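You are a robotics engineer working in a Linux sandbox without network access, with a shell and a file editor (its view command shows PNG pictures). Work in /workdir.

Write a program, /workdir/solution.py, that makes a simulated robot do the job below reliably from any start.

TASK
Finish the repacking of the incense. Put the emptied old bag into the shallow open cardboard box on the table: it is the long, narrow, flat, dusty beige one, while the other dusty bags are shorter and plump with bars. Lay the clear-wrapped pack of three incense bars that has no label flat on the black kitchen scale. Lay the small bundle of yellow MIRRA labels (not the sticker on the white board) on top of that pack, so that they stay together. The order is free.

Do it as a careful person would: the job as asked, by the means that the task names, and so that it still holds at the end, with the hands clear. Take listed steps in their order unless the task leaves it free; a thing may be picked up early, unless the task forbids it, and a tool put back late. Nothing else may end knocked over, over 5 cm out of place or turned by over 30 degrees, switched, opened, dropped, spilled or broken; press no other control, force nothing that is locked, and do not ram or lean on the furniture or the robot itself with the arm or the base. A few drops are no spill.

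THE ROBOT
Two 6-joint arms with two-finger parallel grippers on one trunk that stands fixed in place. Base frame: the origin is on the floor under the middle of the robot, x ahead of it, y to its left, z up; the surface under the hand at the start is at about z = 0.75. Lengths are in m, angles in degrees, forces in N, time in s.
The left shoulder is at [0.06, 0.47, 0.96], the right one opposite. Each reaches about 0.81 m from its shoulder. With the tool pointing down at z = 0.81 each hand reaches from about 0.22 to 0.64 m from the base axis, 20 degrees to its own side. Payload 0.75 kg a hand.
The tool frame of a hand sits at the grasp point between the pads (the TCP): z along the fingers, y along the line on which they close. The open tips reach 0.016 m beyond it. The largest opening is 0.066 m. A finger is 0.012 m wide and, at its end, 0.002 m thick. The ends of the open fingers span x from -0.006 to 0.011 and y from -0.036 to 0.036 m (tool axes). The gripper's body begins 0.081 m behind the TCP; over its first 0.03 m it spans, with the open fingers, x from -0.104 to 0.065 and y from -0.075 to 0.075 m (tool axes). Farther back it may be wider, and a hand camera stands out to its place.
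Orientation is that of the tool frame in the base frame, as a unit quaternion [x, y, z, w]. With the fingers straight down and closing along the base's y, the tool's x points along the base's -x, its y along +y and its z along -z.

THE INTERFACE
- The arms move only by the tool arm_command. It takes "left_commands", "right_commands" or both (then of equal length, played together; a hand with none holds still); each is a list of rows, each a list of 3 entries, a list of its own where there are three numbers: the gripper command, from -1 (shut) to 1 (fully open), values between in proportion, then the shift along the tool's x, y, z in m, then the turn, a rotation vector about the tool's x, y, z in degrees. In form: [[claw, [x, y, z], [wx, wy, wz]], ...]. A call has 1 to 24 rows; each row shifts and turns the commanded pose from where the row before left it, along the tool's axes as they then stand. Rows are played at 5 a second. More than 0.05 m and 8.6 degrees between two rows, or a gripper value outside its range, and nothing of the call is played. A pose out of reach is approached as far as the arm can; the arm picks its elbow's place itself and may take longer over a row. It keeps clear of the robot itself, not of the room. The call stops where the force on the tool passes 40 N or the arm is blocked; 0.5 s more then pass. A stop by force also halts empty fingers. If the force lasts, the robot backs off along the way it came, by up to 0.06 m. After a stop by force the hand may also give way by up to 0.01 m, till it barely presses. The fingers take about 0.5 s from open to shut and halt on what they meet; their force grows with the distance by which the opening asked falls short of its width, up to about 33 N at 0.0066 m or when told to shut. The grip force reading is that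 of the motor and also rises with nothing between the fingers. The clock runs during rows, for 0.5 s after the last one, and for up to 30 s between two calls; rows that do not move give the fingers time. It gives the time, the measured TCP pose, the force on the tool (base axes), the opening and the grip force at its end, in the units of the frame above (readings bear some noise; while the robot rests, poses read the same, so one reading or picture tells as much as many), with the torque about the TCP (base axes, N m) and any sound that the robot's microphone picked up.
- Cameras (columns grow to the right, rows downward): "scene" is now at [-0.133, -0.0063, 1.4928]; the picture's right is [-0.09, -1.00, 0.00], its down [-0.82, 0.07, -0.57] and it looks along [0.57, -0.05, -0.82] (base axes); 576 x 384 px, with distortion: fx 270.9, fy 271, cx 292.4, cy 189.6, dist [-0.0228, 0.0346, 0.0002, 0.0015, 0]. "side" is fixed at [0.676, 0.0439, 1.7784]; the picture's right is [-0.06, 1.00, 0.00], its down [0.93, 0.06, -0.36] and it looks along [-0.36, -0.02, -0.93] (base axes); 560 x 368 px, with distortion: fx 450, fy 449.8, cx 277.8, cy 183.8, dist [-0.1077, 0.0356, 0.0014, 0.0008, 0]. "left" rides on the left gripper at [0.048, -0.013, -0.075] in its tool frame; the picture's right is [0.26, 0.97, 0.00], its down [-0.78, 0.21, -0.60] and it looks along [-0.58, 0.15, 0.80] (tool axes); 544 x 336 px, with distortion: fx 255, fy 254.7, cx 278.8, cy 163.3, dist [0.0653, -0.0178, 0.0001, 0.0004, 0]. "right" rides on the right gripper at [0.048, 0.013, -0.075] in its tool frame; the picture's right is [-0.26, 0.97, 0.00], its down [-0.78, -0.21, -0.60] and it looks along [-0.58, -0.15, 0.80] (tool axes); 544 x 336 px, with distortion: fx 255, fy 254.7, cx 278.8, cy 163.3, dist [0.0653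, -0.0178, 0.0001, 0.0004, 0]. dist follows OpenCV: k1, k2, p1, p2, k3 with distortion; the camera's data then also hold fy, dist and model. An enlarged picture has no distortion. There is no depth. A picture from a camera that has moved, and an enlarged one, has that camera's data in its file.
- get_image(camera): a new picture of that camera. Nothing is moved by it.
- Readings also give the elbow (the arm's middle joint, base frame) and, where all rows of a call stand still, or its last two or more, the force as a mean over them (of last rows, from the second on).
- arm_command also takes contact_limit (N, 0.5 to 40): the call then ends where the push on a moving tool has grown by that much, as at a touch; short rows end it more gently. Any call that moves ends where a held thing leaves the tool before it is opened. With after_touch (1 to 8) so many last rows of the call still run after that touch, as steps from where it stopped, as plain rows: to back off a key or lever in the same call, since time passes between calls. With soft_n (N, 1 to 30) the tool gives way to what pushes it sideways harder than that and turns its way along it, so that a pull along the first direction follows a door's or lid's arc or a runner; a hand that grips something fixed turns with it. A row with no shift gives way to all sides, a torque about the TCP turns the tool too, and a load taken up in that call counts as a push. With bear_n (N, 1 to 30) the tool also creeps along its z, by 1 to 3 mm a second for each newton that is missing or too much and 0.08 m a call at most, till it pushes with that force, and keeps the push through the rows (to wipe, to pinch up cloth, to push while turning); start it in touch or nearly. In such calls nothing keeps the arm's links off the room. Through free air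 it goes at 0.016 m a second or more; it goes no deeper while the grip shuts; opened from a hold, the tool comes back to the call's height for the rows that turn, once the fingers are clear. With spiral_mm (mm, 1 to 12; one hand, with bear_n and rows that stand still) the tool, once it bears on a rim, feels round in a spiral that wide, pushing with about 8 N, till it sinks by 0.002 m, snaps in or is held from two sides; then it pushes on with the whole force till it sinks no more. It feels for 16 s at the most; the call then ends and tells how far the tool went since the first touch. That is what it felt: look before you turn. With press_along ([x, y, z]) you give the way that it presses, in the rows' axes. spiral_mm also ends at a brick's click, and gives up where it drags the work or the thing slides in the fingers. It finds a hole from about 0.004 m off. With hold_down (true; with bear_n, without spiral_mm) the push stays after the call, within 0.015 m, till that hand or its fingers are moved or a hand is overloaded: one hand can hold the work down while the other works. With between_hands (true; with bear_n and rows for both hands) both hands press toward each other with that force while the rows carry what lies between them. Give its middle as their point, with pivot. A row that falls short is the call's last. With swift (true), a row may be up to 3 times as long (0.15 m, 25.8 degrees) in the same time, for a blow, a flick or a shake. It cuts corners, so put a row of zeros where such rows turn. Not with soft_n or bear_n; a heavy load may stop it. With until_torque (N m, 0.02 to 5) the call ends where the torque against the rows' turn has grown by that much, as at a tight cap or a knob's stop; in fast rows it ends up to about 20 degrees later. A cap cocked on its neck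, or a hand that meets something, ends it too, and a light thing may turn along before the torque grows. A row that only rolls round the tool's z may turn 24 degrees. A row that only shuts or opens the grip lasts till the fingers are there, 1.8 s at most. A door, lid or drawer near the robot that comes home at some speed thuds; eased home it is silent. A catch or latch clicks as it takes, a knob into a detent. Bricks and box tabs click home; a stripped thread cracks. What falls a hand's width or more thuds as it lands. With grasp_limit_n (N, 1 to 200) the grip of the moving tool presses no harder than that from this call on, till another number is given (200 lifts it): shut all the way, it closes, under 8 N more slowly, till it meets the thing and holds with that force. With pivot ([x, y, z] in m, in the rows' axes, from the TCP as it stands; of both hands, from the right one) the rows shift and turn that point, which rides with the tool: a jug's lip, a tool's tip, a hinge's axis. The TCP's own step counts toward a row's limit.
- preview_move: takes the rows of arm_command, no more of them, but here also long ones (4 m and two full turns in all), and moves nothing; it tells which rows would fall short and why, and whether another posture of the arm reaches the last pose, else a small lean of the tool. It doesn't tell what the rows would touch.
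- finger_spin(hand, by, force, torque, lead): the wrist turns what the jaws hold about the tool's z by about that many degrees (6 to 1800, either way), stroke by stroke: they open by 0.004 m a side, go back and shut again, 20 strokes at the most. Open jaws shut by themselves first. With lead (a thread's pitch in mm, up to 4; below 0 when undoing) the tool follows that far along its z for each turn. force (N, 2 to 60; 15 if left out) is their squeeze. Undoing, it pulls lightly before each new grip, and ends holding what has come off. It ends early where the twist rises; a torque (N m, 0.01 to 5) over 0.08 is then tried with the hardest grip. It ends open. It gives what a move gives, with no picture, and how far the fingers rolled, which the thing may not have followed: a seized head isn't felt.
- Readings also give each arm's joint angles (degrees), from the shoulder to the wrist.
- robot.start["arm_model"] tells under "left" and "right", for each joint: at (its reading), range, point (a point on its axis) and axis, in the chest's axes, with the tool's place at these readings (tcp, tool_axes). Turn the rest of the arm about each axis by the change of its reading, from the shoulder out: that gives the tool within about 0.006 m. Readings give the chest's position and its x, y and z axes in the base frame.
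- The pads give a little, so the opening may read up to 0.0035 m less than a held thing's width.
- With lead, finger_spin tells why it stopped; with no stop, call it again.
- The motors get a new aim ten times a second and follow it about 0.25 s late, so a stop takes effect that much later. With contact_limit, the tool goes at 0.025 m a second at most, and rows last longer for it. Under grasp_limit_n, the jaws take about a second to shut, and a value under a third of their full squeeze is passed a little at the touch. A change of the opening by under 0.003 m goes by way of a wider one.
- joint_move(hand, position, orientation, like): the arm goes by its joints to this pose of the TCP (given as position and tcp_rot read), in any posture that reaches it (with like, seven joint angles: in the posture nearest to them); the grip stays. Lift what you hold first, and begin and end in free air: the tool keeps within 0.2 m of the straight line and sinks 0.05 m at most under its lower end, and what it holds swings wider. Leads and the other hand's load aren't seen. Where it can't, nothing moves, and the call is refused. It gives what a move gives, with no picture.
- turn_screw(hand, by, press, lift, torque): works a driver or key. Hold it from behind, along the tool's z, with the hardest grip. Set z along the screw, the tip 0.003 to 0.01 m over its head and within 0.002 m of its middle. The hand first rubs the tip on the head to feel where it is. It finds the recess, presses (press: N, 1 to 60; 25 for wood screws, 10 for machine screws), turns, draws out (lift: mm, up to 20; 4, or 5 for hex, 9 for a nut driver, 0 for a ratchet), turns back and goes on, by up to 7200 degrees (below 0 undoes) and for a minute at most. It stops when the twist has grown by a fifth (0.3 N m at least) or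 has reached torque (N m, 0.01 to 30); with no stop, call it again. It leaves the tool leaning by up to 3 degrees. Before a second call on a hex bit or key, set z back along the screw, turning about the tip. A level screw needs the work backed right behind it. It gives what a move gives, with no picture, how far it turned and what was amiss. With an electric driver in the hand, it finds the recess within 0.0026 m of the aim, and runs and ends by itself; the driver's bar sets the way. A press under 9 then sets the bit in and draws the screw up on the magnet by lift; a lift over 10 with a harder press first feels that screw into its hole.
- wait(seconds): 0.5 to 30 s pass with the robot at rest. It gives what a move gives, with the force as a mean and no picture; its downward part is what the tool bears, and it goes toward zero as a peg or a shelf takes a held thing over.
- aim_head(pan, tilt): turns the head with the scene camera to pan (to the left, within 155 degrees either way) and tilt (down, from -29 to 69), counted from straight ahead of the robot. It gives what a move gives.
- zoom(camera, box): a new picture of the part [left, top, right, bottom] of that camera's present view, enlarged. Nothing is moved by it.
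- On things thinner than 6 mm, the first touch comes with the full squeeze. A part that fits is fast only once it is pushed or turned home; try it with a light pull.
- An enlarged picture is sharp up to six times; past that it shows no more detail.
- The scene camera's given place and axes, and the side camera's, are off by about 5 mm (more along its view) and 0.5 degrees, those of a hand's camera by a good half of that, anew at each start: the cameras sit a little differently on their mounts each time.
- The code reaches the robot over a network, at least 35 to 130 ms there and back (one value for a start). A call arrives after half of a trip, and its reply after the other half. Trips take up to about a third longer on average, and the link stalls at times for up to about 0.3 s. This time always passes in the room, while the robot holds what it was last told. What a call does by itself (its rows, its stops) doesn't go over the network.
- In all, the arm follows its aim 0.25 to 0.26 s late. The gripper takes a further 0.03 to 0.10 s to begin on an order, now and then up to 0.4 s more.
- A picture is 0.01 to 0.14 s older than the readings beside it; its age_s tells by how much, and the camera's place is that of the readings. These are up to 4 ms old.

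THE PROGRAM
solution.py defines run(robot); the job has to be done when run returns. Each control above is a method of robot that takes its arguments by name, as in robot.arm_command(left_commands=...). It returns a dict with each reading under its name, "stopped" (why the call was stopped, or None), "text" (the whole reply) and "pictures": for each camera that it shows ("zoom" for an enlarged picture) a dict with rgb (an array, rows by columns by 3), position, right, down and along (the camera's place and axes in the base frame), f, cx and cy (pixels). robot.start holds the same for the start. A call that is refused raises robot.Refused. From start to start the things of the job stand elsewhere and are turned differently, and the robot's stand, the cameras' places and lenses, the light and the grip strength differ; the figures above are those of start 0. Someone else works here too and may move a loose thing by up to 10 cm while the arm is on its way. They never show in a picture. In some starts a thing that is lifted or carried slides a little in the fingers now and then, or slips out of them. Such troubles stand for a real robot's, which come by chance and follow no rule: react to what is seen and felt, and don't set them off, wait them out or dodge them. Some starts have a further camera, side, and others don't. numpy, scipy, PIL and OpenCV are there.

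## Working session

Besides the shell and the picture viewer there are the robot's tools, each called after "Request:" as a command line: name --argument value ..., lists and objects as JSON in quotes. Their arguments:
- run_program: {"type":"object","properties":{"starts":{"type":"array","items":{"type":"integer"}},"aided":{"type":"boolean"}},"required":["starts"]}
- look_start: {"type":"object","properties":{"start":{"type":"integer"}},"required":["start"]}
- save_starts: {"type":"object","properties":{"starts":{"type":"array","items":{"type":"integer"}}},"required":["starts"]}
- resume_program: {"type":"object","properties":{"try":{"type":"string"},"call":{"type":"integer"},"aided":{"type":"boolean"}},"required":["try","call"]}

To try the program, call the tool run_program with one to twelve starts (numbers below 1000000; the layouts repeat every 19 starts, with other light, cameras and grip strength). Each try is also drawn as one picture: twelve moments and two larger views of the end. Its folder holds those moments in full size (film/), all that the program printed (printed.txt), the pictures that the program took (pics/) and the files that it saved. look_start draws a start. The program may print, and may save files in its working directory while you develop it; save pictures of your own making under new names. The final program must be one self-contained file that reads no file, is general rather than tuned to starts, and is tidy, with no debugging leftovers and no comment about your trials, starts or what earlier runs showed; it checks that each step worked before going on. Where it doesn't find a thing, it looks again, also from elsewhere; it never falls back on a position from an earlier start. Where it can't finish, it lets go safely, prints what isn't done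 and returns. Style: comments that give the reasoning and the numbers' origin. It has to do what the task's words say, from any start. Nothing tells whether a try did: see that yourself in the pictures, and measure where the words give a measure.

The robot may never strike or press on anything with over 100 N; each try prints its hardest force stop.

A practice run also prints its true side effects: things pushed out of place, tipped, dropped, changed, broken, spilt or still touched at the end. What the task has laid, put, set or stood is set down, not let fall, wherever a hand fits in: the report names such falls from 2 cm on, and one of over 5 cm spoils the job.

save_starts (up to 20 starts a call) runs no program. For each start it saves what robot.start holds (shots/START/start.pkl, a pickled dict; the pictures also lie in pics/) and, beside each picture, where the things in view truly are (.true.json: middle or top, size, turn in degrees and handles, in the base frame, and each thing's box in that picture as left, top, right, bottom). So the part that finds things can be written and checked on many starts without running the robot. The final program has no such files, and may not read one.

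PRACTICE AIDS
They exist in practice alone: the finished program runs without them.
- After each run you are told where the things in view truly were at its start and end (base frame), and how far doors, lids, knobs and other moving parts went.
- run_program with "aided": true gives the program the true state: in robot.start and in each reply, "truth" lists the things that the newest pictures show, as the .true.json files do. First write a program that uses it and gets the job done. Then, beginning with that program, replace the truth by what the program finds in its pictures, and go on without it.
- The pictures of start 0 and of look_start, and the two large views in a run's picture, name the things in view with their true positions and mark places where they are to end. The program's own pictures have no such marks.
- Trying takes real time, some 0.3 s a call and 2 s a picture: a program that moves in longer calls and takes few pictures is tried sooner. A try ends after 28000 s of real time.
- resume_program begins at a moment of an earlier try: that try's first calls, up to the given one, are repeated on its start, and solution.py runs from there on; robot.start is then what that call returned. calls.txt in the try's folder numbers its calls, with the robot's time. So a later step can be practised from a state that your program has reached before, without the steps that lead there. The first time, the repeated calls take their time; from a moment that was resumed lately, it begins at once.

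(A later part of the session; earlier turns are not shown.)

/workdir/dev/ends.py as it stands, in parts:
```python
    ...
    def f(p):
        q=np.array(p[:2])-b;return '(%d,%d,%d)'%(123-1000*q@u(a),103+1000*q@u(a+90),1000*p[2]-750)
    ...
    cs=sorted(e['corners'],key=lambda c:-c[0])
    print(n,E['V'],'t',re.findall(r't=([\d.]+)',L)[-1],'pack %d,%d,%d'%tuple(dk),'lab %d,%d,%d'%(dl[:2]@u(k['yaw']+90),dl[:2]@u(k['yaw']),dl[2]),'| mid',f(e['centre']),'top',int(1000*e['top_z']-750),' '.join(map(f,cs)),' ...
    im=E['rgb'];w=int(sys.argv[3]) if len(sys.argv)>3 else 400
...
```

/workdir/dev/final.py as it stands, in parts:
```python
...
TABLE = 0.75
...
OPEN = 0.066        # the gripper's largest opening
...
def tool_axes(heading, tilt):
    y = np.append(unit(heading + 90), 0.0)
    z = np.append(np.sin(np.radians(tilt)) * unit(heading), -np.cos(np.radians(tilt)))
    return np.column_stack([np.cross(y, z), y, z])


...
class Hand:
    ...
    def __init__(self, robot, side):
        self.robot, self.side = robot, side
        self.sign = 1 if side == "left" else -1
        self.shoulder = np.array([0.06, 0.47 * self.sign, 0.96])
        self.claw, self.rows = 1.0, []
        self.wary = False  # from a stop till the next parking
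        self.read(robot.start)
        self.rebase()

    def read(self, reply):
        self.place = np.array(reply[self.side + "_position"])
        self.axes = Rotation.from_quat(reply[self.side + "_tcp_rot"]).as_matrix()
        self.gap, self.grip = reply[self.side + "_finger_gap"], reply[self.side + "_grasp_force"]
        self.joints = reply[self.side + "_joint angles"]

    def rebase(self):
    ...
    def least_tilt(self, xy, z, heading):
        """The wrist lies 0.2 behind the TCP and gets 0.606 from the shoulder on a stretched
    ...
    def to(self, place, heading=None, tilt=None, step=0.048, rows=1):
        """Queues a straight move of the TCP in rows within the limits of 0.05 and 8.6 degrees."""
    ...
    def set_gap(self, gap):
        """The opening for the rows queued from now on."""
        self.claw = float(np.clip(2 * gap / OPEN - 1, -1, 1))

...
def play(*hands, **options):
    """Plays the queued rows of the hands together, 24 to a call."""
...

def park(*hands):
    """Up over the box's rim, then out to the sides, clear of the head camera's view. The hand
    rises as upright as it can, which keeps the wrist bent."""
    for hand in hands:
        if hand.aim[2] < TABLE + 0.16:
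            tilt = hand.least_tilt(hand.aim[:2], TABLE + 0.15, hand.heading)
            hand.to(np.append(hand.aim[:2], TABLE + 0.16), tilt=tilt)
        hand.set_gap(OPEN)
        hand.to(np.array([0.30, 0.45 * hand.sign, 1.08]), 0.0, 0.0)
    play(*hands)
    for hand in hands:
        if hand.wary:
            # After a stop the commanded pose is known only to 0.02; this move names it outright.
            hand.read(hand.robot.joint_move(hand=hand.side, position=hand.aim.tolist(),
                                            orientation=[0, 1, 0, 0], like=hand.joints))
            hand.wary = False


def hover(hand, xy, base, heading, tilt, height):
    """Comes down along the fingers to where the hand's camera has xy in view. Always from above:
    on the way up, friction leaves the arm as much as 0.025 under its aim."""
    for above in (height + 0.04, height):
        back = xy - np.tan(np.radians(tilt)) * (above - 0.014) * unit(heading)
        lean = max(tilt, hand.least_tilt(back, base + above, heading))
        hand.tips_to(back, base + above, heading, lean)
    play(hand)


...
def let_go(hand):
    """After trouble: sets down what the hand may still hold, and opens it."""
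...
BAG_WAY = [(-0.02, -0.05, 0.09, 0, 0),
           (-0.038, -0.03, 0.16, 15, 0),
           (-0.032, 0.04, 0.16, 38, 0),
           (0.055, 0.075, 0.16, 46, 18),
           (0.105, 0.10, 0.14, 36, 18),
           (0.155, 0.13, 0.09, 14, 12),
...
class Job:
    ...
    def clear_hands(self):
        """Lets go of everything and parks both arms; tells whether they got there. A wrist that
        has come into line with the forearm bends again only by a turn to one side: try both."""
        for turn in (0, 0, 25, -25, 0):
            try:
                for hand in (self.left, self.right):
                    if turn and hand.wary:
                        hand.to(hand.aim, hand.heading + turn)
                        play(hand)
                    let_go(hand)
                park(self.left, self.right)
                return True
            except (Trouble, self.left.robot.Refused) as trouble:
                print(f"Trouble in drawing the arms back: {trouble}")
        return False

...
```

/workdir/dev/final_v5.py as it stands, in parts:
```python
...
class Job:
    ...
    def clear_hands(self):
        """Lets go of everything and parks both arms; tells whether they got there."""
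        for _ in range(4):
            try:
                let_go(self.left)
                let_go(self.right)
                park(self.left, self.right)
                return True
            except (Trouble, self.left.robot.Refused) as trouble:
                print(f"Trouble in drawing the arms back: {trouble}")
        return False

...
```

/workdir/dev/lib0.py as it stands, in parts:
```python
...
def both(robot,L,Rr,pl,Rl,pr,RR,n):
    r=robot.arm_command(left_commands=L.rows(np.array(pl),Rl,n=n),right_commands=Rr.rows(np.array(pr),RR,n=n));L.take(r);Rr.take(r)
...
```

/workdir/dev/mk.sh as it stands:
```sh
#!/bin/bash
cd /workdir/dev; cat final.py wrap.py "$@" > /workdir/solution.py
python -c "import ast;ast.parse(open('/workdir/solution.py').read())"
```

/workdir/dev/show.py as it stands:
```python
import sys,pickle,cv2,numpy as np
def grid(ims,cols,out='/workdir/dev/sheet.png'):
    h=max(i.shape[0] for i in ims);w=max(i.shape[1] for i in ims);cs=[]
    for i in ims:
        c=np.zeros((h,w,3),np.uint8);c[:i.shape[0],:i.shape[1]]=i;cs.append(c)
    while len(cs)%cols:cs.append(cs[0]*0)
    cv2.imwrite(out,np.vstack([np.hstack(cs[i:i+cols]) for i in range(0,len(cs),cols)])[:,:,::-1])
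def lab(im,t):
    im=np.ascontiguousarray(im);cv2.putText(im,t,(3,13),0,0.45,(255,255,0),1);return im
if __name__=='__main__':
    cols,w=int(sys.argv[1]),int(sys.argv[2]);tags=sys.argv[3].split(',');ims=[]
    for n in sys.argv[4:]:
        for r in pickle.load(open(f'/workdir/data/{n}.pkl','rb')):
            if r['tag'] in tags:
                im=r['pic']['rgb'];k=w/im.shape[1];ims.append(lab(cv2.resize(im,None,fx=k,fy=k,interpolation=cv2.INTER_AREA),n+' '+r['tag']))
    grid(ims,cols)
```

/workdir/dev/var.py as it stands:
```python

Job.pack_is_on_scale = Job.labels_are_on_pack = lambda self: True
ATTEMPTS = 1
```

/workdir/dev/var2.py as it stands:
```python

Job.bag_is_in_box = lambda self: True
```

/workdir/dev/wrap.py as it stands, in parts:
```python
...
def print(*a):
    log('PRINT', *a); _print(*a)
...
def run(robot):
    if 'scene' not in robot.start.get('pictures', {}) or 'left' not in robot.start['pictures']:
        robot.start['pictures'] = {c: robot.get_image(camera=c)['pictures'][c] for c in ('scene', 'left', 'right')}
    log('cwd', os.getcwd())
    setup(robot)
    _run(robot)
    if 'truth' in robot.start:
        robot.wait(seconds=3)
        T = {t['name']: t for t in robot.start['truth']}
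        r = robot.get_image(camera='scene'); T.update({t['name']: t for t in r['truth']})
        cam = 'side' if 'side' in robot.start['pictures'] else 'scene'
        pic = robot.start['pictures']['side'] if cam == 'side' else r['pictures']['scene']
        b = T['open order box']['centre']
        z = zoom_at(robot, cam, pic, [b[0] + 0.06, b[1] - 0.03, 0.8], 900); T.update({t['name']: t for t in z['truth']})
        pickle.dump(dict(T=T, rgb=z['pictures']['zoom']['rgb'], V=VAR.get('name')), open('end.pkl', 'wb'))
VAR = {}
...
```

Request:
resume_program --try "052_start107" --call 50 --aided true

```text
start 107: the program ran to its end; ended at 65 s after 5 calls; force stops 0; side effects: none; picture: runs/056_start107/film.png
truly, at the start (base frame, m): empty dusty bag middle [0.554, 0.217, 0.756]; order box top [0.468, 0.376, 0.756], turned -89.0 degrees; unlabelled incense pack middle [0.379, 0.015, 0.756], turned 69.0 degrees; kitchen scale pan top [0.518, -0.15, 0.768], turned -90.0 degrees; bundle of mirra labels middle [0.617, 0.122, 0.755], turned -101.0 degrees; open order box middle [0.468, 0.376, 0.787], turned -89.0 degrees; label slip middle [0.529, 0.215, 0.751], its own corners [[0.505, 0.224, 0.751], [0.506, 0.203, 0.751], [0.554, 0.207, 0.751], [0.552, 0.228, 0.751]], 100% lying open; kitchen scale tare button middle [0.414, -0.205, 0.769], slid to -0.0 (shut 0.0, open 0.002); kitchen scale middle [0.5, -0.15, 0.759], turned -90.0 degrees; packing tape roll middle [0.437, -0.321, 0.774], turned -90.0 degrees
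truly, at the end (base frame, m): empty dusty bag middle [0.554, 0.217, 0.756]; order box top [0.468, 0.376, 0.756], turned -89.0 degrees; unlabelled incense pack middle [0.51, -0.128, 0.774], turned 150.0 degrees; kitchen scale pan top [0.518, -0.15, 0.768], turned -90.0 degrees; bundle of mirra labels middle [0.391, 0.04, 0.755], turned -143.0 degrees; open order box middle [0.468, 0.376, 0.787], turned -89.0 degrees; packing tape roll middle [0.437, -0.321, 0.774], turned -90.0 degrees; new cellophane bag middle [0.449, 0.577, 0.755]; sealed bundle of cellophane bags middle [0.454, 0.571, 0.752], its own corners [[0.344, 0.668, 0.753], [0.311, 0.606, 0.753], [0.564, 0.475, 0.752], [0.597, 0.537, 0.753]], 100% lying open; new cellophane bag middle [0.488, -0.525, 0.75]; new cellophane bag middle [0.488, -0.605, 0.75]; kitchen scale tare button middle [0.414, -0.205, 0.769], slid to -0.0 (shut 0.0, open 0.002); crumpled empty bag middle [0.509, 0.632, 0.757]; mobile phone middle [0.575, -0.415, 0.754], turned -82.0 degrees; crumpled empty bag middle [0.448, 0.703, 0.762]
truly, parts that move: kitchen scale tare button slides from 0 (shut) to 2 (open) mm: -0 at the start, -0 to -0 on the way, -0 at the end
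```

```bash
cd /workdir; cat runs/056_start107/log.txt; cp dev/final.py solution.py
```

```text
open [0.3925 0.0324 0.7972] [52.3, 34.7, 0.0, 104.1, 102.1, 1.4, -103.9] 
turn- [0.3924 0.0314 0.8116] [45.1, 35.0, 0.0, 100.4, 73.3, 22.7, -98.7] 
up [0.3886 0.0344 0.8404] [45.0, 31.0, 0.0, 99.7, 59.6, 26.0, -84.0] 
up [0.3893 0.034  0.8902] [45.0, 25.4, 0.0, 97.9, 48.6, 30.1, -71.5] 
-79.53266418093591 41.53559377411755
[0.3038, 0.4479, 1.0751] [4.9, -21.0, 0.0, 108.4, 0.3, 93.4, 4.3] 64.5
```

```bash
cd /workdir/dev; python - <<'E'
s=open('final.py').read()
def rep(a,b):
    global s
    assert s.count(a)==1,(s.count(a),a)
    s=s.replace(a,b)
a=s.index('def park(*hands):');b=s.index('def hover(')
s=s[:a]+'''def rise(hand, height):
    """Straight up, and as upright as the reach allows, which keeps the wrist bent."""
    if hand.aim[2] < TABLE + height:
        tilt = hand.least_tilt(hand.aim[:2], TABLE + height - 0.01, hand.heading)
        hand.to(np.append(hand.aim[:2], TABLE + height), tilt=tilt)


def park_by_joints(hand):
    """After a stop the commanded pose is known only to 0.02; this move names it outright, and
    asks for the usual posture: elbow up, forearm not rolled, wrist bent down."""
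    hand.read(hand.robot.joint_move(hand=hand.side, position=hand.parking.tolist(),
                                    orientation=[0, 1, 0, 0], like=[0, -20, 0, 100, 0, 90, 0]))
    hand.aim, hand.aim_axes, hand.heading, hand.tilt = hand.parking, tool_axes(0, 0), 0.0, 0.0
    hand.wary = False


def park(*hands):
    """Up over the box's rim, then out to the sides, clear of the head camera's view."""
    for hand in hands:
        rise(hand, 0.16)
        hand.set_gap(OPEN)
        hand.to(hand.parking, 0.0, 0.0)
    play(*hands)
    for hand in hands:
        if hand.wary:
            park_by_joints(hand)


def free_wrist(hand, turn):
    """A wrist that has come into line with the forearm gets out only by a turn, and may flip
    over in it. So the arm goes home by its joints, from high up, as that way may sink by 0.05."""
    hand.to(hand.aim, hand.heading + turn)
    rise(hand, 0.22)
    play(hand)
    park_by_joints(hand)


'''+s[b:]
rep('''        self.claw, self.rows = 1.0, []
''','''        self.parking = np.array([0.30, 0.45 * self.sign, 1.08])
        self.claw, self.rows = 1.0, []
''')
rep('''        self.joints = reply[self.side + "_joint angles"]
''','')
rep('''        """Lets go of everything and parks both arms; tells whether they got there. A wrist that
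        has come into line with the forearm bends again only by a turn to one side: try both."""
        for turn in (0, 0, 25, -25, 0):
            try:
                for hand in (self.left, self.right):
                    if turn and hand.wary:
                        hand.to(hand.aim, hand.heading + turn)
                        play(hand)
                    let_go(hand)
''','''        """Lets go of everything and parks both arms; tells whether they got there."""
        for turn in (0, 0, 0, 25, -25):
            try:
                for hand in (self.left, self.right):
                    let_go(hand)
                    if turn and hand.wary:
                        free_wrist(hand, turn)
''')
open('final.py','w').write(s)
E
grep -n "joints" final.py; ./mk.sh var2.py
```

```text
405:def park_by_joints(hand):
423:            park_by_joints(hand)
428:    over in it. So the arm goes home by its joints, from high up, as that way may sink by 0.05."""
432:    park_by_joints(hand)
```

Request:
resume_program --try "052_start107" --call 50 --aided true

```text
start 107: the program ran to its end; ended at 75 s after 14 calls; force stops 0; side effects: none; picture: runs/057_start107/film.png
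truly, at the start (base frame, m): empty dusty bag middle [0.554, 0.217, 0.756]; order box top [0.468, 0.376, 0.756], turned -89.0 degrees; unlabelled incense pack middle [0.379, 0.015, 0.756], turned 69.0 degrees; kitchen scale pan top [0.518, -0.15, 0.768], turned -90.0 degrees; bundle of mirra labels middle [0.617, 0.122, 0.755], turned -101.0 degrees; open order box middle [0.468, 0.376, 0.787], turned -89.0 degrees; label slip middle [0.529, 0.215, 0.751], its own corners [[0.505, 0.224, 0.751], [0.506, 0.203, 0.751], [0.554, 0.207, 0.751], [0.552, 0.228, 0.751]], 100% lying open; kitchen scale tare button middle [0.414, -0.205, 0.769], slid to -0.0 (shut 0.0, open 0.002); kitchen scale middle [0.5, -0.15, 0.759], turned -90.0 degrees; packing tape roll middle [0.437, -0.321, 0.774], turned -90.0 degrees
truly, at the end (base frame, m): empty dusty bag middle [0.554, 0.217, 0.756]; order box top [0.468, 0.376, 0.756], turned -89.0 degrees; unlabelled incense pack middle [0.51, -0.128, 0.774], turned 150.0 degrees; kitchen scale pan top [0.518, -0.15, 0.768], turned -90.0 degrees; bundle of mirra labels middle [0.391, 0.04, 0.755], turned -143.0 degrees; kitchen scale middle [0.5, -0.15, 0.759], turned -90.0 degrees; kitchen scale tare button middle [0.414, -0.205, 0.769], slid to -0.0 (shut 0.0, open 0.002); label slip middle [0.529, 0.215, 0.751], its own corners [[0.505, 0.224, 0.751], [0.506, 0.203, 0.751], [0.554, 0.207, 0.751], [0.552, 0.228, 0.751]], 100% lying open; packing tape roll middle [0.437, -0.321, 0.774], turned -90.0 degrees; new cellophane bag middle [0.488, -0.525, 0.75]; open order box middle [0.468, 0.376, 0.787], turned -89.0 degrees; new cellophane bag middle [0.488, -0.605, 0.75]; mobile phone middle [0.575, -0.415, 0.754], turned -82.0 degrees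; pino incense bar middle [0.745, 0.19, 0.756], turned -82.0 degrees; pino incense bar middle [0.74, 0.205, 0.756], turned -82.0 degrees
truly, parts that move: kitchen scale tare button slides from 0 (shut) to 2 (open) mm: -0 at the start, -0 to -0 on the way, -0 at the end
Trouble in drawing the arms back: a pose was out of reach
Trouble in drawing the arms back: a pose was out of reach
Trouble in drawing the arms back: a pose was out of reach
Trouble in drawing the arms back: a pose was out of reach
Trouble in drawing the arms back: a pose was out of reach
Not done: laying the pack on the scale; laying the labels on the pack; putting the empty bag into the box.
```

```bash
cd /workdir/dev; cut -c1-150 ../runs/057_start107/log.txt; python - <<'E'
s=open('final.py').read()
def rep(a,b):
    global s
    assert s.count(a)==1,(s.count(a),a)
    s=s.replace(a,b)
rep('''    """Straight up, and as upright as the reach allows, which keeps the wrist bent."""
    if hand.aim[2] < TABLE + height:
        tilt = hand.least_tilt(hand.aim[:2], TABLE + height - 0.01, hand.heading)
''','''    """Straight up, leaning more only where the reach calls for it."""
    if hand.aim[2] < TABLE + height:
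        tilt = max(hand.tilt, hand.least_tilt(hand.aim[:2], TABLE + height - 0.01, hand.heading))
''')
open('final.py','w').write(s)
E
./mk.sh var2.py
```

```text
cwd /workdir/runs/057_start107
PRINT Trouble in drawing the arms back: a pose was out of reach
PRINT Trouble in drawing the arms back: a pose was out of reach
PRINT Trouble in drawing the arms back: a pose was out of reach
l t=66.8 p=[0.3893 0.0347 0.8864] err=[ -3.4   1.7 -83.6] h=-29 a=3 F=[-1.4, 1.8, -7.7] gap=0.0657 G=0.1 
l t=69.3 p=[0.3897 0.0342 0.9768] err=[-3.   1.2  6.8] h=-29 a=3 F=[-14.6, 19.5, -7.0] gap=0.0657 G=0.0 
PRINT Trouble in drawing the arms back: a pose was out of reach
l t=71.1 p=[0.3898 0.0336 0.9679] err=[ 0.1 -0.6 -8.9] h=-54 a=7 F=[-6.4, 8.6, -5.1] gap=0.0657 G=0.2 
PRINT Trouble in drawing the arms back: a pose was out of reach
PRINT Not done: laying the pack on the scale; laying the labels on the pack; putting the empty bag into the box.
```

Request:
resume_program --try "052_start107" --call 50 --aided true

```text
start 107: the program ran to its end; ended at 119 s after 47 calls; force stops 1, the hardest at 40 N; side effects: none; picture: runs/058_start107/film.png
truly, at the start (base frame, m): empty dusty bag middle [0.554, 0.217, 0.756]; order box top [0.468, 0.376, 0.756], turned -89.0 degrees; unlabelled incense pack middle [0.379, 0.015, 0.756], turned 69.0 degrees; kitchen scale pan top [0.518, -0.15, 0.768], turned -90.0 degrees; bundle of mirra labels middle [0.617, 0.122, 0.755], turned -101.0 degrees; open order box middle [0.468, 0.376, 0.787], turned -89.0 degrees; label slip middle [0.529, 0.215, 0.751], its own corners [[0.505, 0.224, 0.751], [0.506, 0.203, 0.751], [0.554, 0.207, 0.751], [0.552, 0.228, 0.751]], 100% lying open; kitchen scale tare button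 middle [0.414, -0.205, 0.769], slid to -0.0 (shut 0.0, open 0.002); kitchen scale middle [0.5, -0.15, 0.759], turned -90.0 degrees; packing tape roll middle [0.437, -0.321, 0.774], turned -90.0 degrees
truly, at the end (base frame, m): empty dusty bag middle [0.554, 0.217, 0.756]; order box top [0.468, 0.376, 0.756], turned -89.0 degrees; unlabelled incense pack middle [0.509, -0.128, 0.774], turned 149.0 degrees; kitchen scale pan top [0.518, -0.15, 0.768], turned -90.0 degrees; bundle of mirra labels middle [0.497, -0.134, 0.785], turned -121.0 degrees; open order box middle [0.468, 0.376, 0.787], turned -89.0 degrees; packing tape roll middle [0.437, -0.321, 0.774], turned -90.0 degrees; new cellophane bag middle [0.449, 0.577, 0.755]; sealed bundle of cellophane bags middle [0.454, 0.571, 0.752], its own corners [[0.344, 0.668, 0.753], [0.311, 0.606, 0.753], [0.564, 0.475, 0.752], [0.597, 0.537, 0.753]], 100% lying open; new cellophane bag middle [0.488, -0.525, 0.75]; new cellophane bag middle [0.488, -0.605, 0.75]; kitchen scale tare button middle [0.414, -0.205, 0.769], slid to -0.0 (shut 0.0, open 0.002); crumpled empty bag middle [0.509, 0.632, 0.757]; mobile phone middle [0.575, -0.415, 0.754], turned -82.0 degrees; crumpled empty bag middle [0.448, 0.703, 0.762]
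truly, parts that move: kitchen scale tare button slides from 0 (shut) to 2 (open) mm: -0 at the start, -0 to -0 on the way, -0 at the end
Trouble in drawing the arms back: a pose was out of reach
Trouble in drawing the arms back: a pose was out of reach
Trouble in drawing the arms back: a pose was out of reach
All three steps are done.
```

```bash
cd /workdir/dev; cp final.py final_v6.py; python - <<'E'
s=open('wrap.py').read()
s=s.replace("pickle.dump(dict(T=T, rgb","pickle.dump(dict(T=T, T0=robot.start['truth'], A=z['truth'] + r['truth'], rgb")
open('wrap.py','w').write(s)
s=open('ends.py').read()
s=s.replace("""    print(n,E['V'],'t'""","""    b0=[t for t in E.get('T0',[]) if t['name']=='open order box']
    bars={f(t['centre']) for t in E.get('A',[]) if 'pino incense bar' in t['name'] and np.linalg.norm(np.array(t['centre'][:2])-b)<0.27}
    pn={f(t['centre']) for t in E.get('A',[]) if 'dusty pino' in t['name'] and np.linalg.norm(np.array(t['centre'][:2])-b)<0.27}
    print(n,E['V'],'box',b0 and int(1000*np.linalg.norm(b-b0[0]['centre'][:2])),'| mid',f(e['centre']),'top',int(1000*e['top_z']-750),' '.join(map(f,cs)),'pino',*pn,'bars',*bars,'str',re.findall(r'stretch ([\\d.]+)',L)[-1])
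    if 0:print(n,E['V'],'t'""")
open('ends.py','w').write(s)
E
cat > var3.py <<'E'

_W = list(BAG_WAY)
def setup(robot):
    k = int(os.getcwd().split('start')[-1])
    H = {'low': (0.085, 0.125, 0.125, 0.12, 0.10, 0.075, 0.05), 'mid': (0.085, 0.145, 0.145, 0.13, 0.105, 0.075, 0.05)}
    VAR['name'] = name = ('low', 'mid')[k % 2]
    BAG_WAY[:] = [(a, b, h, t, d) for (a, b, _, t, d), h in zip(_W, H[name])]
E
./mk.sh var.py var3.py
```

```text
(no output)
```

Request:
run_program --starts '[300,110,120,304,305,111,205,131]' --aided true

```text
start 300: the program ran to its end; ended at 39 s after 34 calls; force stops 0; side effects: bag pino bar2 was pushed out of place; bag pino bar1 was pushed out of place; bag pino was pushed out of place; bag pino slip was pushed out of place; picture: runs/059_start300/film.png
truly, at the start (base frame, m): empty dusty bag middle [0.554, 0.116, 0.756]; order box top [0.456, 0.272, 0.756], turned -92.0 degrees; unlabelled incense pack middle [0.454, -0.057, 0.756], turned -38.0 degrees; kitchen scale pan top [0.518, -0.25, 0.768], turned -90.0 degrees; bundle of mirra labels middle [0.638, -0.105, 0.755], turned -2.0 degrees; open order box middle [0.456, 0.272, 0.787], turned -92.0 degrees; label slip middle [0.529, 0.115, 0.751], its own corners [[0.505, 0.124, 0.751], [0.506, 0.103, 0.751], [0.554, 0.107, 0.751], [0.552, 0.127, 0.751]], 100% lying open; kitchen scale tare button middle [0.414, -0.305, 0.769], slid to -0.0 (shut 0.0, open 0.002); kitchen scale middle [0.5, -0.25, 0.759], turned -90.0 degrees; packing tape roll middle [0.437, -0.421, 0.774], turned -90.0 degrees; sealed bundle of cellophane bags middle [0.454, 0.471, 0.752], its own corners [[0.344, 0.568, 0.753], [0.312, 0.506, 0.753], [0.564, 0.374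, 0.752], [0.597, 0.436, 0.753]], 100% lying open; new cellophane bag middle [0.449, 0.477, 0.755]; crumpled empty bag middle [0.509, 0.532, 0.757]
truly, at the end (base frame, m): empty dusty bag middle [0.418, 0.375, 0.797]; order box top [0.328, 0.313, 0.755], turned -77.0 degrees; unlabelled incense pack middle [0.454, -0.057, 0.756], turned -38.0 degrees; kitchen scale pan top [0.518, -0.25, 0.768], turned -90.0 degrees; bundle of mirra labels middle [0.638, -0.105, 0.755], turned -2.0 degrees; label slip middle [0.328, 0.351, 0.778], its own corners [[0.302, 0.348, 0.779], [0.311, 0.342, 0.761], [0.354, 0.354, 0.778], [0.345, 0.361, 0.796]], 56% lying open; packing tape roll middle [0.437, -0.421, 0.774], turned -90.0 degrees; open order box middle [0.327, 0.313, 0.786], turned -77.0 degrees; new cellophane bag middle [0.449, 0.477, 0.755]; sealed bundle of cellophane bags middle [0.454, 0.471, 0.752], its own corners [[0.344, 0.568, 0.753], [0.312, 0.506, 0.753], [0.564, 0.375, 0.753], [0.597, 0.437, 0.753]], 100% lying open; crumpled empty bag middle [0.448, 0.602, 0.762]; crumpled empty bag middle [0.509, 0.532, 0.757]; pino incense bar middle [0.52, 0.309, 0.756], turned -137.0 degrees; dusty pino bag middle [0.528, 0.314, 0.758]; new cellophane bag middle [0.488, -0.625, 0.75]; pino incense bar middle [0.535, 0.315, 0.757], turned -137.0 degrees
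truly, parts that move: kitchen scale tare button slides from 0 (shut) to 2 (open) mm: -0 at the start, -0 to -0 on the way, -0 at the end
All three steps are done.
Out of place: the full bag that clung to the empty one has been dragged along.

start 110: the program ran to its end; ended at 47 s after 34 calls; force stops 0; side effects: bag pino was pushed out of place; picture: runs/059_start110/film.png
truly, at the start (base frame, m): empty dusty bag middle [0.554, 0.117, 0.756]; order box top [0.456, 0.272, 0.756], turned -92.0 degrees; unlabelled incense pack middle [0.454, -0.057, 0.756], turned -38.0 degrees; kitchen scale pan top [0.518, -0.25, 0.768], turned -90.0 degrees; bundle of mirra labels middle [0.638, -0.105, 0.755], turned -2.0 degrees; open order box middle [0.456, 0.272, 0.787], turned -92.0 degrees; kitchen scale tare button middle [0.414, -0.305, 0.769], slid to -0.0 (shut 0.0, open 0.002); label slip middle [0.529, 0.115, 0.751], its own corners [[0.505, 0.124, 0.751], [0.506, 0.103, 0.751], [0.554, 0.107, 0.751], [0.552, 0.128, 0.751]], 100% lying open; kitchen scale middle [0.5, -0.25, 0.759], turned -90.0 degrees; packing tape roll middle [0.437, -0.421, 0.774], turned -90.0 degrees; sealed bundle of cellophane bags middle [0.454, 0.471, 0.752], its own corners [[0.344, 0.568, 0.753], [0.311, 0.506, 0.753], [0.564, 0.375, 0.752], [0.597, 0.437, 0.753]], 100% lying open; new cellophane bag middle [0.449, 0.477, 0.755]; crumpled empty bag middle [0.509, 0.532, 0.757]; pino incense bar middle [0.74, 0.105, 0.756], turned -82.0 degrees
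truly, at the end (base frame, m): empty dusty bag middle [0.401, 0.346, 0.797]; order box top [0.308, 0.324, 0.754], turned -88.0 degrees; unlabelled incense pack middle [0.454, -0.057, 0.756], turned -38.0 degrees; kitchen scale pan top [0.518, -0.25, 0.768], turned -90.0 degrees; bundle of mirra labels middle [0.638, -0.105, 0.755], turned -2.0 degrees; open order box middle [0.308, 0.324, 0.785], turned -88.0 degrees; label slip middle [0.321, 0.313, 0.775], its own corners [[0.297, 0.302, 0.773], [0.311, 0.294, 0.76], [0.345, 0.324, 0.777], [0.331, 0.332, 0.79]], 84% lying open; packing tape roll middle [0.437, -0.421, 0.774], turned -90.0 degrees; new cellophane bag middle [0.449, 0.477, 0.755]; sealed bundle of cellophane bags middle [0.454, 0.471, 0.753], its own corners [[0.344, 0.568, 0.753], [0.311, 0.506, 0.753], [0.564, 0.375, 0.753], [0.597, 0.437, 0.753]], 100% lying open; kitchen scale tare button middle [0.414, -0.305, 0.769], slid to -0.0 (shut 0.0, open 0.002); crumpled empty bag middle [0.448, 0.603, 0.762]; crumpled empty bag middle [0.509, 0.532, 0.757]; dusty pino bag middle [0.52, 0.299, 0.758]; new cellophane bag middle [0.488, -0.625, 0.75]; pino incense bar middle [0.516, 0.289, 0.756], turned -124.0 degrees
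truly, parts that move: kitchen scale tare button slides from 0 (shut) to 2 (open) mm: -0 at the start, -0 to -0 on the way, -0 at the end
All three steps are done.
Out of place: the full bag that clung to the empty one has been dragged along.

start 120: the program ran to its end; ended at 41 s after 33 calls; force stops 0; side effects: bag pino bar1 was pushed out of place; bag pino bar2 was pushed out of place; bag pino was pushed out of place; bag pino slip was pushed out of place; order box is still touched; picture: runs/059_start120/film.png
truly, at the start (base frame, m): empty dusty bag middle [0.504, 0.066, 0.756]; order box top [0.418, 0.226, 0.756], turned -89.0 degrees; unlabelled incense pack middle [0.384, -0.078, 0.756], turned 66.0 degrees; kitchen scale pan top [0.468, -0.3, 0.768], turned -90.0 degrees; bundle of mirra labels middle [0.561, -0.073, 0.755], turned -55.0 degrees; open order box middle [0.418, 0.226, 0.787], turned -89.0 degrees; label slip middle [0.479, 0.065, 0.751], its own corners [[0.455, 0.074, 0.751], [0.456, 0.053, 0.751], [0.504, 0.057, 0.751], [0.502, 0.077, 0.751]], 100% lying open; kitchen scale tare button middle [0.364, -0.355, 0.769], slid to -0.0 (shut 0.0, open 0.002); kitchen scale middle [0.45, -0.3, 0.759], turned -90.0 degrees; sealed bundle of cellophane bags middle [0.404, 0.421, 0.752], its own corners [[0.294, 0.518, 0.753], [0.262, 0.456, 0.753], [0.514, 0.324, 0.752], [0.547, 0.387, 0.753]], 100% lying open; new cellophane bag middle [0.399, 0.427, 0.755]; packing tape roll middle [0.387, -0.471, 0.774], turned -90.0 degrees; pino incense bar middle [0.69, 0.055, 0.756], turned -82.0 degrees; pino incense bar middle [0.695, 0.039, 0.756], turned -82.0 degrees; dusty pino bag middle [0.705, 0.049, 0.757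]
truly, at the end (base frame, m): empty dusty bag middle [0.34, 0.244, 0.796]; order box top [0.306, 0.26, 0.755], turned -90.0 degrees; unlabelled incense pack middle [0.384, -0.078, 0.756], turned 66.0 degrees; kitchen scale pan top [0.468, -0.3, 0.768], turned -90.0 degrees; bundle of mirra labels middle [0.561, -0.073, 0.755], turned -55.0 degrees; packing tape roll middle [0.387, -0.471, 0.774], turned -90.0 degrees; kitchen scale tare button middle [0.364, -0.355, 0.769], slid to -0.0 (shut 0.0, open 0.002); new cellophane bag middle [0.399, 0.427, 0.755]; sealed bundle of cellophane bags middle [0.404, 0.421, 0.752], its own corners [[0.294, 0.518, 0.753], [0.262, 0.456, 0.753], [0.514, 0.324, 0.753], [0.547, 0.387, 0.753]], 100% lying open; crumpled empty bag middle [0.398, 0.552, 0.762]; crumpled empty bag middle [0.459, 0.482, 0.757]; open order box middle [0.305, 0.26, 0.786], turned -90.0 degrees; dusty pino bag middle [0.475, 0.26, 0.802]; kitchen scale middle [0.45, -0.3, 0.759], turned -90.0 degrees; label slip middle [0.309, 0.214, 0.781], its own corners [[0.295, 0.193, 0.786], [0.309, 0.197, 0.8], [0.323, 0.236, 0.776], [0.309, 0.231, 0.761]], 64% lying open; mobile phone middle [0.525, -0.565, 0.754], turned -82.0 degrees
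truly, parts that move: kitchen scale tare button slides from 0 (shut) to 2 (open) mm: -0 at the start, -0 to -0 on the way, -0 at the end
All three steps are done.
Out of place: the full bag that clung to the empty one has been dragged along.

start 304: the program ran to its end; ended at 53 s after 38 calls; force stops 1, the hardest at 40 N; side effects: none; picture: runs/059_start304/film.png
truly, at the start (base frame, m): empty dusty bag middle [0.504, 0.117, 0.756]; order box top [0.418, 0.276, 0.756], turned -89.0 degrees; unlabelled incense pack middle [0.353, -0.04, 0.756], turned 58.0 degrees; kitchen scale pan top [0.468, -0.25, 0.768], turned -90.0 degrees; bundle of mirra labels middle [0.555, -0.006, 0.755], turned 30.0 degrees; open order box middle [0.418, 0.276, 0.787], turned -89.0 degrees; label slip middle [0.479, 0.115, 0.751], its own corners [[0.455, 0.124, 0.751], [0.456, 0.103, 0.751], [0.504, 0.107, 0.751], [0.502, 0.128, 0.751]], 100% lying open; kitchen scale tare button middle [0.364, -0.305, 0.769], slid to -0.0 (shut 0.0, open 0.002); kitchen scale middle [0.45, -0.25, 0.759], turned -90.0 degrees; sealed bundle of cellophane bags middle [0.404, 0.471, 0.752], its own corners [[0.294, 0.568, 0.753], [0.261, 0.506, 0.753], [0.514, 0.375, 0.752], [0.547, 0.437, 0.753]], 100% lying open; new cellophane bag middle [0.399, 0.477, 0.755]; pino incense bar middle [0.69, 0.105, 0.756], turned -82.0 degrees; pino incense bar middle [0.695, 0.09, 0.756], turned -82.0 degrees
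truly, at the end (base frame, m): empty dusty bag middle [0.329, 0.283, 0.774]; order box top [0.398, 0.285, 0.757], turned -87.0 degrees; unlabelled incense pack middle [0.353, -0.04, 0.756], turned 58.0 degrees; kitchen scale pan top [0.468, -0.25, 0.768], turned -90.0 degrees; bundle of mirra labels middle [0.555, -0.006, 0.755], turned 30.0 degrees; packing tape roll middle [0.387, -0.421, 0.774], turned -90.0 degrees; new cellophane bag middle [0.398, 0.481, 0.755]; sealed bundle of cellophane bags middle [0.404, 0.471, 0.752], its own corners [[0.294, 0.568, 0.753], [0.261, 0.506, 0.753], [0.514, 0.375, 0.752], [0.547, 0.437, 0.753]], 100% lying open; kitchen scale tare button middle [0.364, -0.305, 0.769], slid to -0.0 (shut 0.0, open 0.002); open order box middle [0.398, 0.284, 0.788], turned -87.0 degrees; crumpled empty bag middle [0.398, 0.603, 0.762]; crumpled empty bag middle [0.458, 0.532, 0.756]; new cellophane bag middle [0.438, -0.625, 0.75]; pino incense bar middle [0.455, 0.272, 0.763], turned 43.0 degrees; dusty pino bag middle [0.452, 0.261, 0.764]; label slip middle [0.317, 0.203, 0.766], its own corners [[0.314, 0.179, 0.758], [0.328, 0.181, 0.773], [0.32, 0.228, 0.774], [0.306, 0.226, 0.758]], 80% lying open
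truly, parts that move: kitchen scale tare button slides from 0 (shut) to 2 (open) mm: -0 at the start, -0 to -0 on the way, -0 at the end
All three steps are done.
Out of place: the full bag that clung to the empty one has been dragged along.

start 305: the program ran to its end; ended at 41 s after 34 calls; force stops 0; side effects: none; picture: runs/059_start305/film.png
truly, at the start (base frame, m): empty dusty bag middle [0.504, 0.066, 0.756]; order box top [0.418, 0.226, 0.756], turned -89.0 degrees; unlabelled incense pack middle [0.436, -0.121, 0.756], turned 84.0 degrees; kitchen scale pan top [0.468, -0.3, 0.768], turned -90.0 degrees; bundle of mirra labels middle [0.474, 0.001, 0.755], turned 24.0 degrees; open order box middle [0.418, 0.226, 0.787], turned -89.0 degrees; kitchen scale tare button middle [0.364, -0.355, 0.769], slid to -0.0 (shut 0.0, open 0.002); kitchen scale middle [0.45, -0.3, 0.759], turned -90.0 degrees; label slip middle [0.479, 0.065, 0.751], its own corners [[0.455, 0.074, 0.751], [0.456, 0.053, 0.751], [0.504, 0.057, 0.751], [0.502, 0.077, 0.751]], 100% lying open; packing tape roll middle [0.387, -0.471, 0.774], turned -90.0 degrees
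truly, at the end (base frame, m): empty dusty bag middle [0.335, 0.239, 0.776]; order box top [0.393, 0.234, 0.756], turned -88.0 degrees; unlabelled incense pack middle [0.436, -0.121, 0.756], turned 84.0 degrees; kitchen scale pan top [0.468, -0.3, 0.768], turned -90.0 degrees; bundle of mirra labels middle [0.474, 0.001, 0.755], turned 24.0 degrees; packing tape roll middle [0.387, -0.471, 0.774], turned -90.0 degrees; kitchen scale tare button middle [0.364, -0.355, 0.769], slid to -0.0 (shut 0.0, open 0.002); new cellophane bag middle [0.398, 0.43, 0.755]; sealed bundle of cellophane bags middle [0.404, 0.421, 0.752], its own corners [[0.294, 0.518, 0.753], [0.262, 0.456, 0.753], [0.514, 0.325, 0.752], [0.547, 0.387, 0.753]], 100% lying open; crumpled empty bag middle [0.398, 0.552, 0.762]; crumpled empty bag middle [0.459, 0.482, 0.757]; kitchen scale middle [0.45, -0.3, 0.759], turned -90.0 degrees; open order box middle [0.393, 0.233, 0.787], turned -88.0 degrees; mobile phone middle [0.525, -0.565, 0.754], turned -82.0 degrees; pino incense bar middle [0.448, 0.227, 0.763], turned 43.0 degrees; dusty pino bag middle [0.447, 0.218, 0.764]
truly, parts that move: kitchen scale tare button slides from 0 (shut) to 2 (open) mm: -0 at the start, -0 to -0 on the way, -0 at the end
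All three steps are done.
Out of place: the full bag that clung to the empty one has been dragged along.

start 111: the program ran to its end; ended at 46 s after 35 calls; force stops 0; side effects: none; picture: runs/059_start111/film.png
truly, at the start (base frame, m): empty dusty bag middle [0.554, 0.067, 0.756]; order box top [0.468, 0.226, 0.756], turned -89.0 degrees; unlabelled incense pack middle [0.438, -0.093, 0.756], turned -106.0 degrees; kitchen scale pan top [0.518, -0.3, 0.768], turned -90.0 degrees; bundle of mirra labels middle [0.63, -0.118, 0.755], turned -166.0 degrees; open order box middle [0.468, 0.226, 0.787], turned -89.0 degrees; label slip middle [0.529, 0.065, 0.751], its own corners [[0.505, 0.074, 0.751], [0.506, 0.053, 0.751], [0.554, 0.057, 0.751], [0.552, 0.078, 0.751]], 100% lying open; kitchen scale tare button middle [0.414, -0.355, 0.769], slid to -0.0 (shut 0.0, open 0.002); kitchen scale middle [0.5, -0.3, 0.759], turned -90.0 degrees; sealed bundle of cellophane bags middle [0.454, 0.421, 0.752], its own corners [[0.344, 0.518, 0.753], [0.311, 0.456, 0.753], [0.564, 0.325, 0.752], [0.597, 0.387, 0.753]], 100% lying open; new cellophane bag middle [0.449, 0.427, 0.755]
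truly, at the end (base frame, m): empty dusty bag middle [0.517, 0.282, 0.812]; order box top [0.414, 0.251, 0.757], turned -84.0 degrees; unlabelled incense pack middle [0.438, -0.093, 0.756], turned -106.0 degrees; kitchen scale pan top [0.518, -0.3, 0.768], turned -90.0 degrees; bundle of mirra labels middle [0.63, -0.118, 0.755], turned -166.0 degrees; packing tape roll middle [0.437, -0.471, 0.774], turned -90.0 degrees; kitchen scale tare button middle [0.414, -0.355, 0.769], slid to -0.0 (shut 0.0, open 0.002); new cellophane bag middle [0.443, 0.44, 0.755]; sealed bundle of cellophane bags middle [0.454, 0.421, 0.752], its own corners [[0.344, 0.518, 0.753], [0.311, 0.456, 0.753], [0.564, 0.325, 0.753], [0.597, 0.387, 0.753]], 100% lying open; crumpled empty bag middle [0.448, 0.553, 0.762]; open order box middle [0.414, 0.25, 0.788], turned -84.0 degrees; crumpled empty bag middle [0.506, 0.484, 0.756]; kitchen scale middle [0.5, -0.3, 0.759], turned -90.0 degrees; label slip middle [0.497, 0.23, 0.779], its own corners [[0.507, 0.217, 0.759], [0.505, 0.206, 0.776], [0.488, 0.244, 0.8], [0.489, 0.255, 0.782]], 45% lying open; new cellophane bag middle [0.488, -0.675, 0.75]; mobile phone middle [0.575, -0.565, 0.754], turned -82.0 degrees
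truly, parts that move: kitchen scale tare button slides from 0 (shut) to 2 (open) mm: -0 at the start, -0 to -0 on the way, -0 at the end
Trouble in putting the empty bag into the box: a pose was out of reach
Not done: putting the empty bag into the box.
Out of place: the full bag that clung to the empty one has been dragged along.

start 205: the program ran to its end; ended at 43 s after 34 calls; force stops 0; side effects: none; picture: runs/059_start205/film.png
truly, at the start (base frame, m): empty dusty bag middle [0.554, 0.116, 0.756]; order box top [0.456, 0.272, 0.756], turned -92.0 degrees; unlabelled incense pack middle [0.454, -0.057, 0.756], turned -38.0 degrees; kitchen scale pan top [0.518, -0.25, 0.768], turned -90.0 degrees; bundle of mirra labels middle [0.638, -0.105, 0.755], turned -2.0 degrees; kitchen scale tare button middle [0.414, -0.305, 0.769], slid to -0.0 (shut 0.0, open 0.002); open order box middle [0.456, 0.272, 0.787], turned -92.0 degrees; label slip middle [0.529, 0.115, 0.751], its own corners [[0.505, 0.124, 0.751], [0.506, 0.103, 0.751], [0.554, 0.107, 0.751], [0.552, 0.127, 0.751]], 100% lying open; kitchen scale middle [0.5, -0.25, 0.759], turned -90.0 degrees; packing tape roll middle [0.437, -0.421, 0.774], turned -90.0 degrees
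truly, at the end (base frame, m): empty dusty bag middle [0.394, 0.293, 0.778]; order box top [0.452, 0.279, 0.756], turned -90.0 degrees; unlabelled incense pack middle [0.454, -0.057, 0.756], turned -38.0 degrees; kitchen scale pan top [0.518, -0.25, 0.768], turned -90.0 degrees; bundle of mirra labels middle [0.638, -0.105, 0.755], turned -2.0 degrees; packing tape roll middle [0.437, -0.421, 0.774], turned -90.0 degrees; new cellophane bag middle [0.449, 0.477, 0.755]; sealed bundle of cellophane bags middle [0.454, 0.471, 0.752], its own corners [[0.344, 0.568, 0.753], [0.312, 0.506, 0.753], [0.564, 0.375, 0.752], [0.597, 0.437, 0.753]], 100% lying open; kitchen scale tare button middle [0.414, -0.305, 0.769], slid to -0.0 (shut 0.0, open 0.002); crumpled empty bag middle [0.448, 0.602, 0.762]; open order box middle [0.452, 0.278, 0.787], turned -90.0 degrees; crumpled empty bag middle [0.509, 0.532, 0.757]; dusty pino bag middle [0.489, 0.278, 0.775]; pino incense bar middle [0.495, 0.281, 0.772], turned 38.0 degrees; label slip middle [0.42, 0.222, 0.767], its own corners [[0.435, 0.203, 0.757], [0.436, 0.204, 0.778], [0.405, 0.241, 0.777], [0.404, 0.241, 0.756]], 26% lying open; new cellophane bag middle [0.488, -0.625, 0.75]
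truly, parts that move: kitchen scale tare button slides from 0 (shut) to 2 (open) mm: -0 at the start, -0 to -0 on the way, -0 at the end
All three steps are done.
Out of place: the full bag that clung to the empty one has been dragged along.

start 131: the program ran to its end; ended at 41 s after 33 calls; force stops 0; side effects: none; picture: runs/059_start131/film.png
truly, at the start (base frame, m): empty dusty bag middle [0.504, 0.067, 0.756]; order box top [0.418, 0.226, 0.756], turned -89.0 degrees; unlabelled incense pack middle [0.373, -0.108, 0.756], turned 0.0 degrees; kitchen scale pan top [0.468, -0.3, 0.768], turned -90.0 degrees; bundle of mirra labels middle [0.626, -0.227, 0.755], turned -9.0 degrees; open order box middle [0.418, 0.226, 0.787], turned -89.0 degrees; label slip middle [0.479, 0.065, 0.751], its own corners [[0.455, 0.074, 0.751], [0.456, 0.053, 0.751], [0.504, 0.057, 0.751], [0.502, 0.078, 0.751]], 100% lying open; kitchen scale tare button middle [0.364, -0.355, 0.769], slid to -0.0 (shut 0.0, open 0.002); kitchen scale middle [0.45, -0.3, 0.759], turned -90.0 degrees; packing tape roll middle [0.387, -0.471, 0.774], turned -90.0 degrees; sealed bundle of cellophane bags middle [0.404, 0.421, 0.752], its own corners [[0.294, 0.518, 0.753], [0.261, 0.456, 0.753], [0.514, 0.325, 0.752], [0.547, 0.387, 0.753]], 100% lying open; new cellophane bag middle [0.399, 0.427, 0.755]; pino incense bar middle [0.69, 0.055, 0.756], turned -82.0 degrees; pino incense bar middle [0.695, 0.04, 0.756], turned -82.0 degrees; dusty pino bag middle [0.705, 0.049, 0.757]
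truly, at the end (base frame, m): empty dusty bag middle [0.348, 0.233, 0.775]; order box top [0.404, 0.234, 0.756], turned -87.0 degrees; unlabelled incense pack middle [0.373, -0.108, 0.756], turned 0.0 degrees; kitchen scale pan top [0.468, -0.3, 0.768], turned -90.0 degrees; bundle of mirra labels middle [0.626, -0.227, 0.755], turned -9.0 degrees; packing tape roll middle [0.387, -0.471, 0.774], turned -90.0 degrees; kitchen scale tare button middle [0.364, -0.355, 0.769], slid to -0.0 (shut 0.0, open 0.002); new cellophane bag middle [0.396, 0.431, 0.755]; sealed bundle of cellophane bags middle [0.404, 0.421, 0.752], its own corners [[0.294, 0.518, 0.753], [0.261, 0.456, 0.753], [0.514, 0.325, 0.752], [0.546, 0.387, 0.753]], 100% lying open; crumpled empty bag middle [0.398, 0.553, 0.762]; crumpled empty bag middle [0.457, 0.483, 0.756]; kitchen scale middle [0.45, -0.3, 0.759], turned -90.0 degrees; open order box middle [0.404, 0.233, 0.787], turned -87.0 degrees; dusty pino bag middle [0.445, 0.229, 0.764]; pino incense bar middle [0.451, 0.234, 0.763], turned 45.0 degrees; mobile phone middle [0.525, -0.565, 0.754], turned -82.0 degrees
truly, parts that move: kitchen scale tare button slides from 0 (shut) to 2 (open) mm: -0 at the start, -0 to -0 on the way, -0 at the end
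All three steps are done.
Out of place: the full bag that clung to the empty one has been dragged along.
```

```bash
cd /workdir/dev; cp final.py ../solution.py; python ends.py 059 4 400 | cut -c1-240
```

```text
110 low box 156 | mid (29,121,47) top 86 (-76,147,10) (-76,147,10) (123,63,4) (149,82,32) pino (-87,70,8) bars (-83,60,6) str 0.192
111 mid box 59 | mid (17,124,62) top 98 (-73,118,40) (41,39,43) (37,169,84) (68,137,88) pino bars str 0.147
120 low box 118 | mid (87,86,46) top 100 (-5,127,76) (7,164,76) (170,-5,71) (170,-5,71) pino (-46,103,52) bars str 0.232
131 mid box 15 | mid (178,105,25) top 48 (147,2,40) (170,-2,4) (175,165,35) (216,151,29) pino (82,96,14) bars (76,101,13) str 0.19
205 mid box 7 | mid (181,117,28) top 56 (121,131,16) (140,26,47) (177,173,39) (230,137,30) pino (86,103,25) bars (80,106,22) str 0.268
300 low box 135 | mid (20,142,47) top 83 (-92,144,8) (-67,113,7) (154,143,44) (154,143,44) pino (-73,58,8) bars (-64,55,6) str 0.186
304 low box 21 | mid (191,105,24) top 56 (112,106,18) (210,-1,4) (218,153,27) (235,106,15) pino (70,77,14) bars (66,88,13) str 0.205
305 mid box 25 | mid (180,111,26) top 51 (113,112,18) (170,9,4) (183,162,33) (223,147,33) pino (69,86,14) bars (68,95,13) str 0.203
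```

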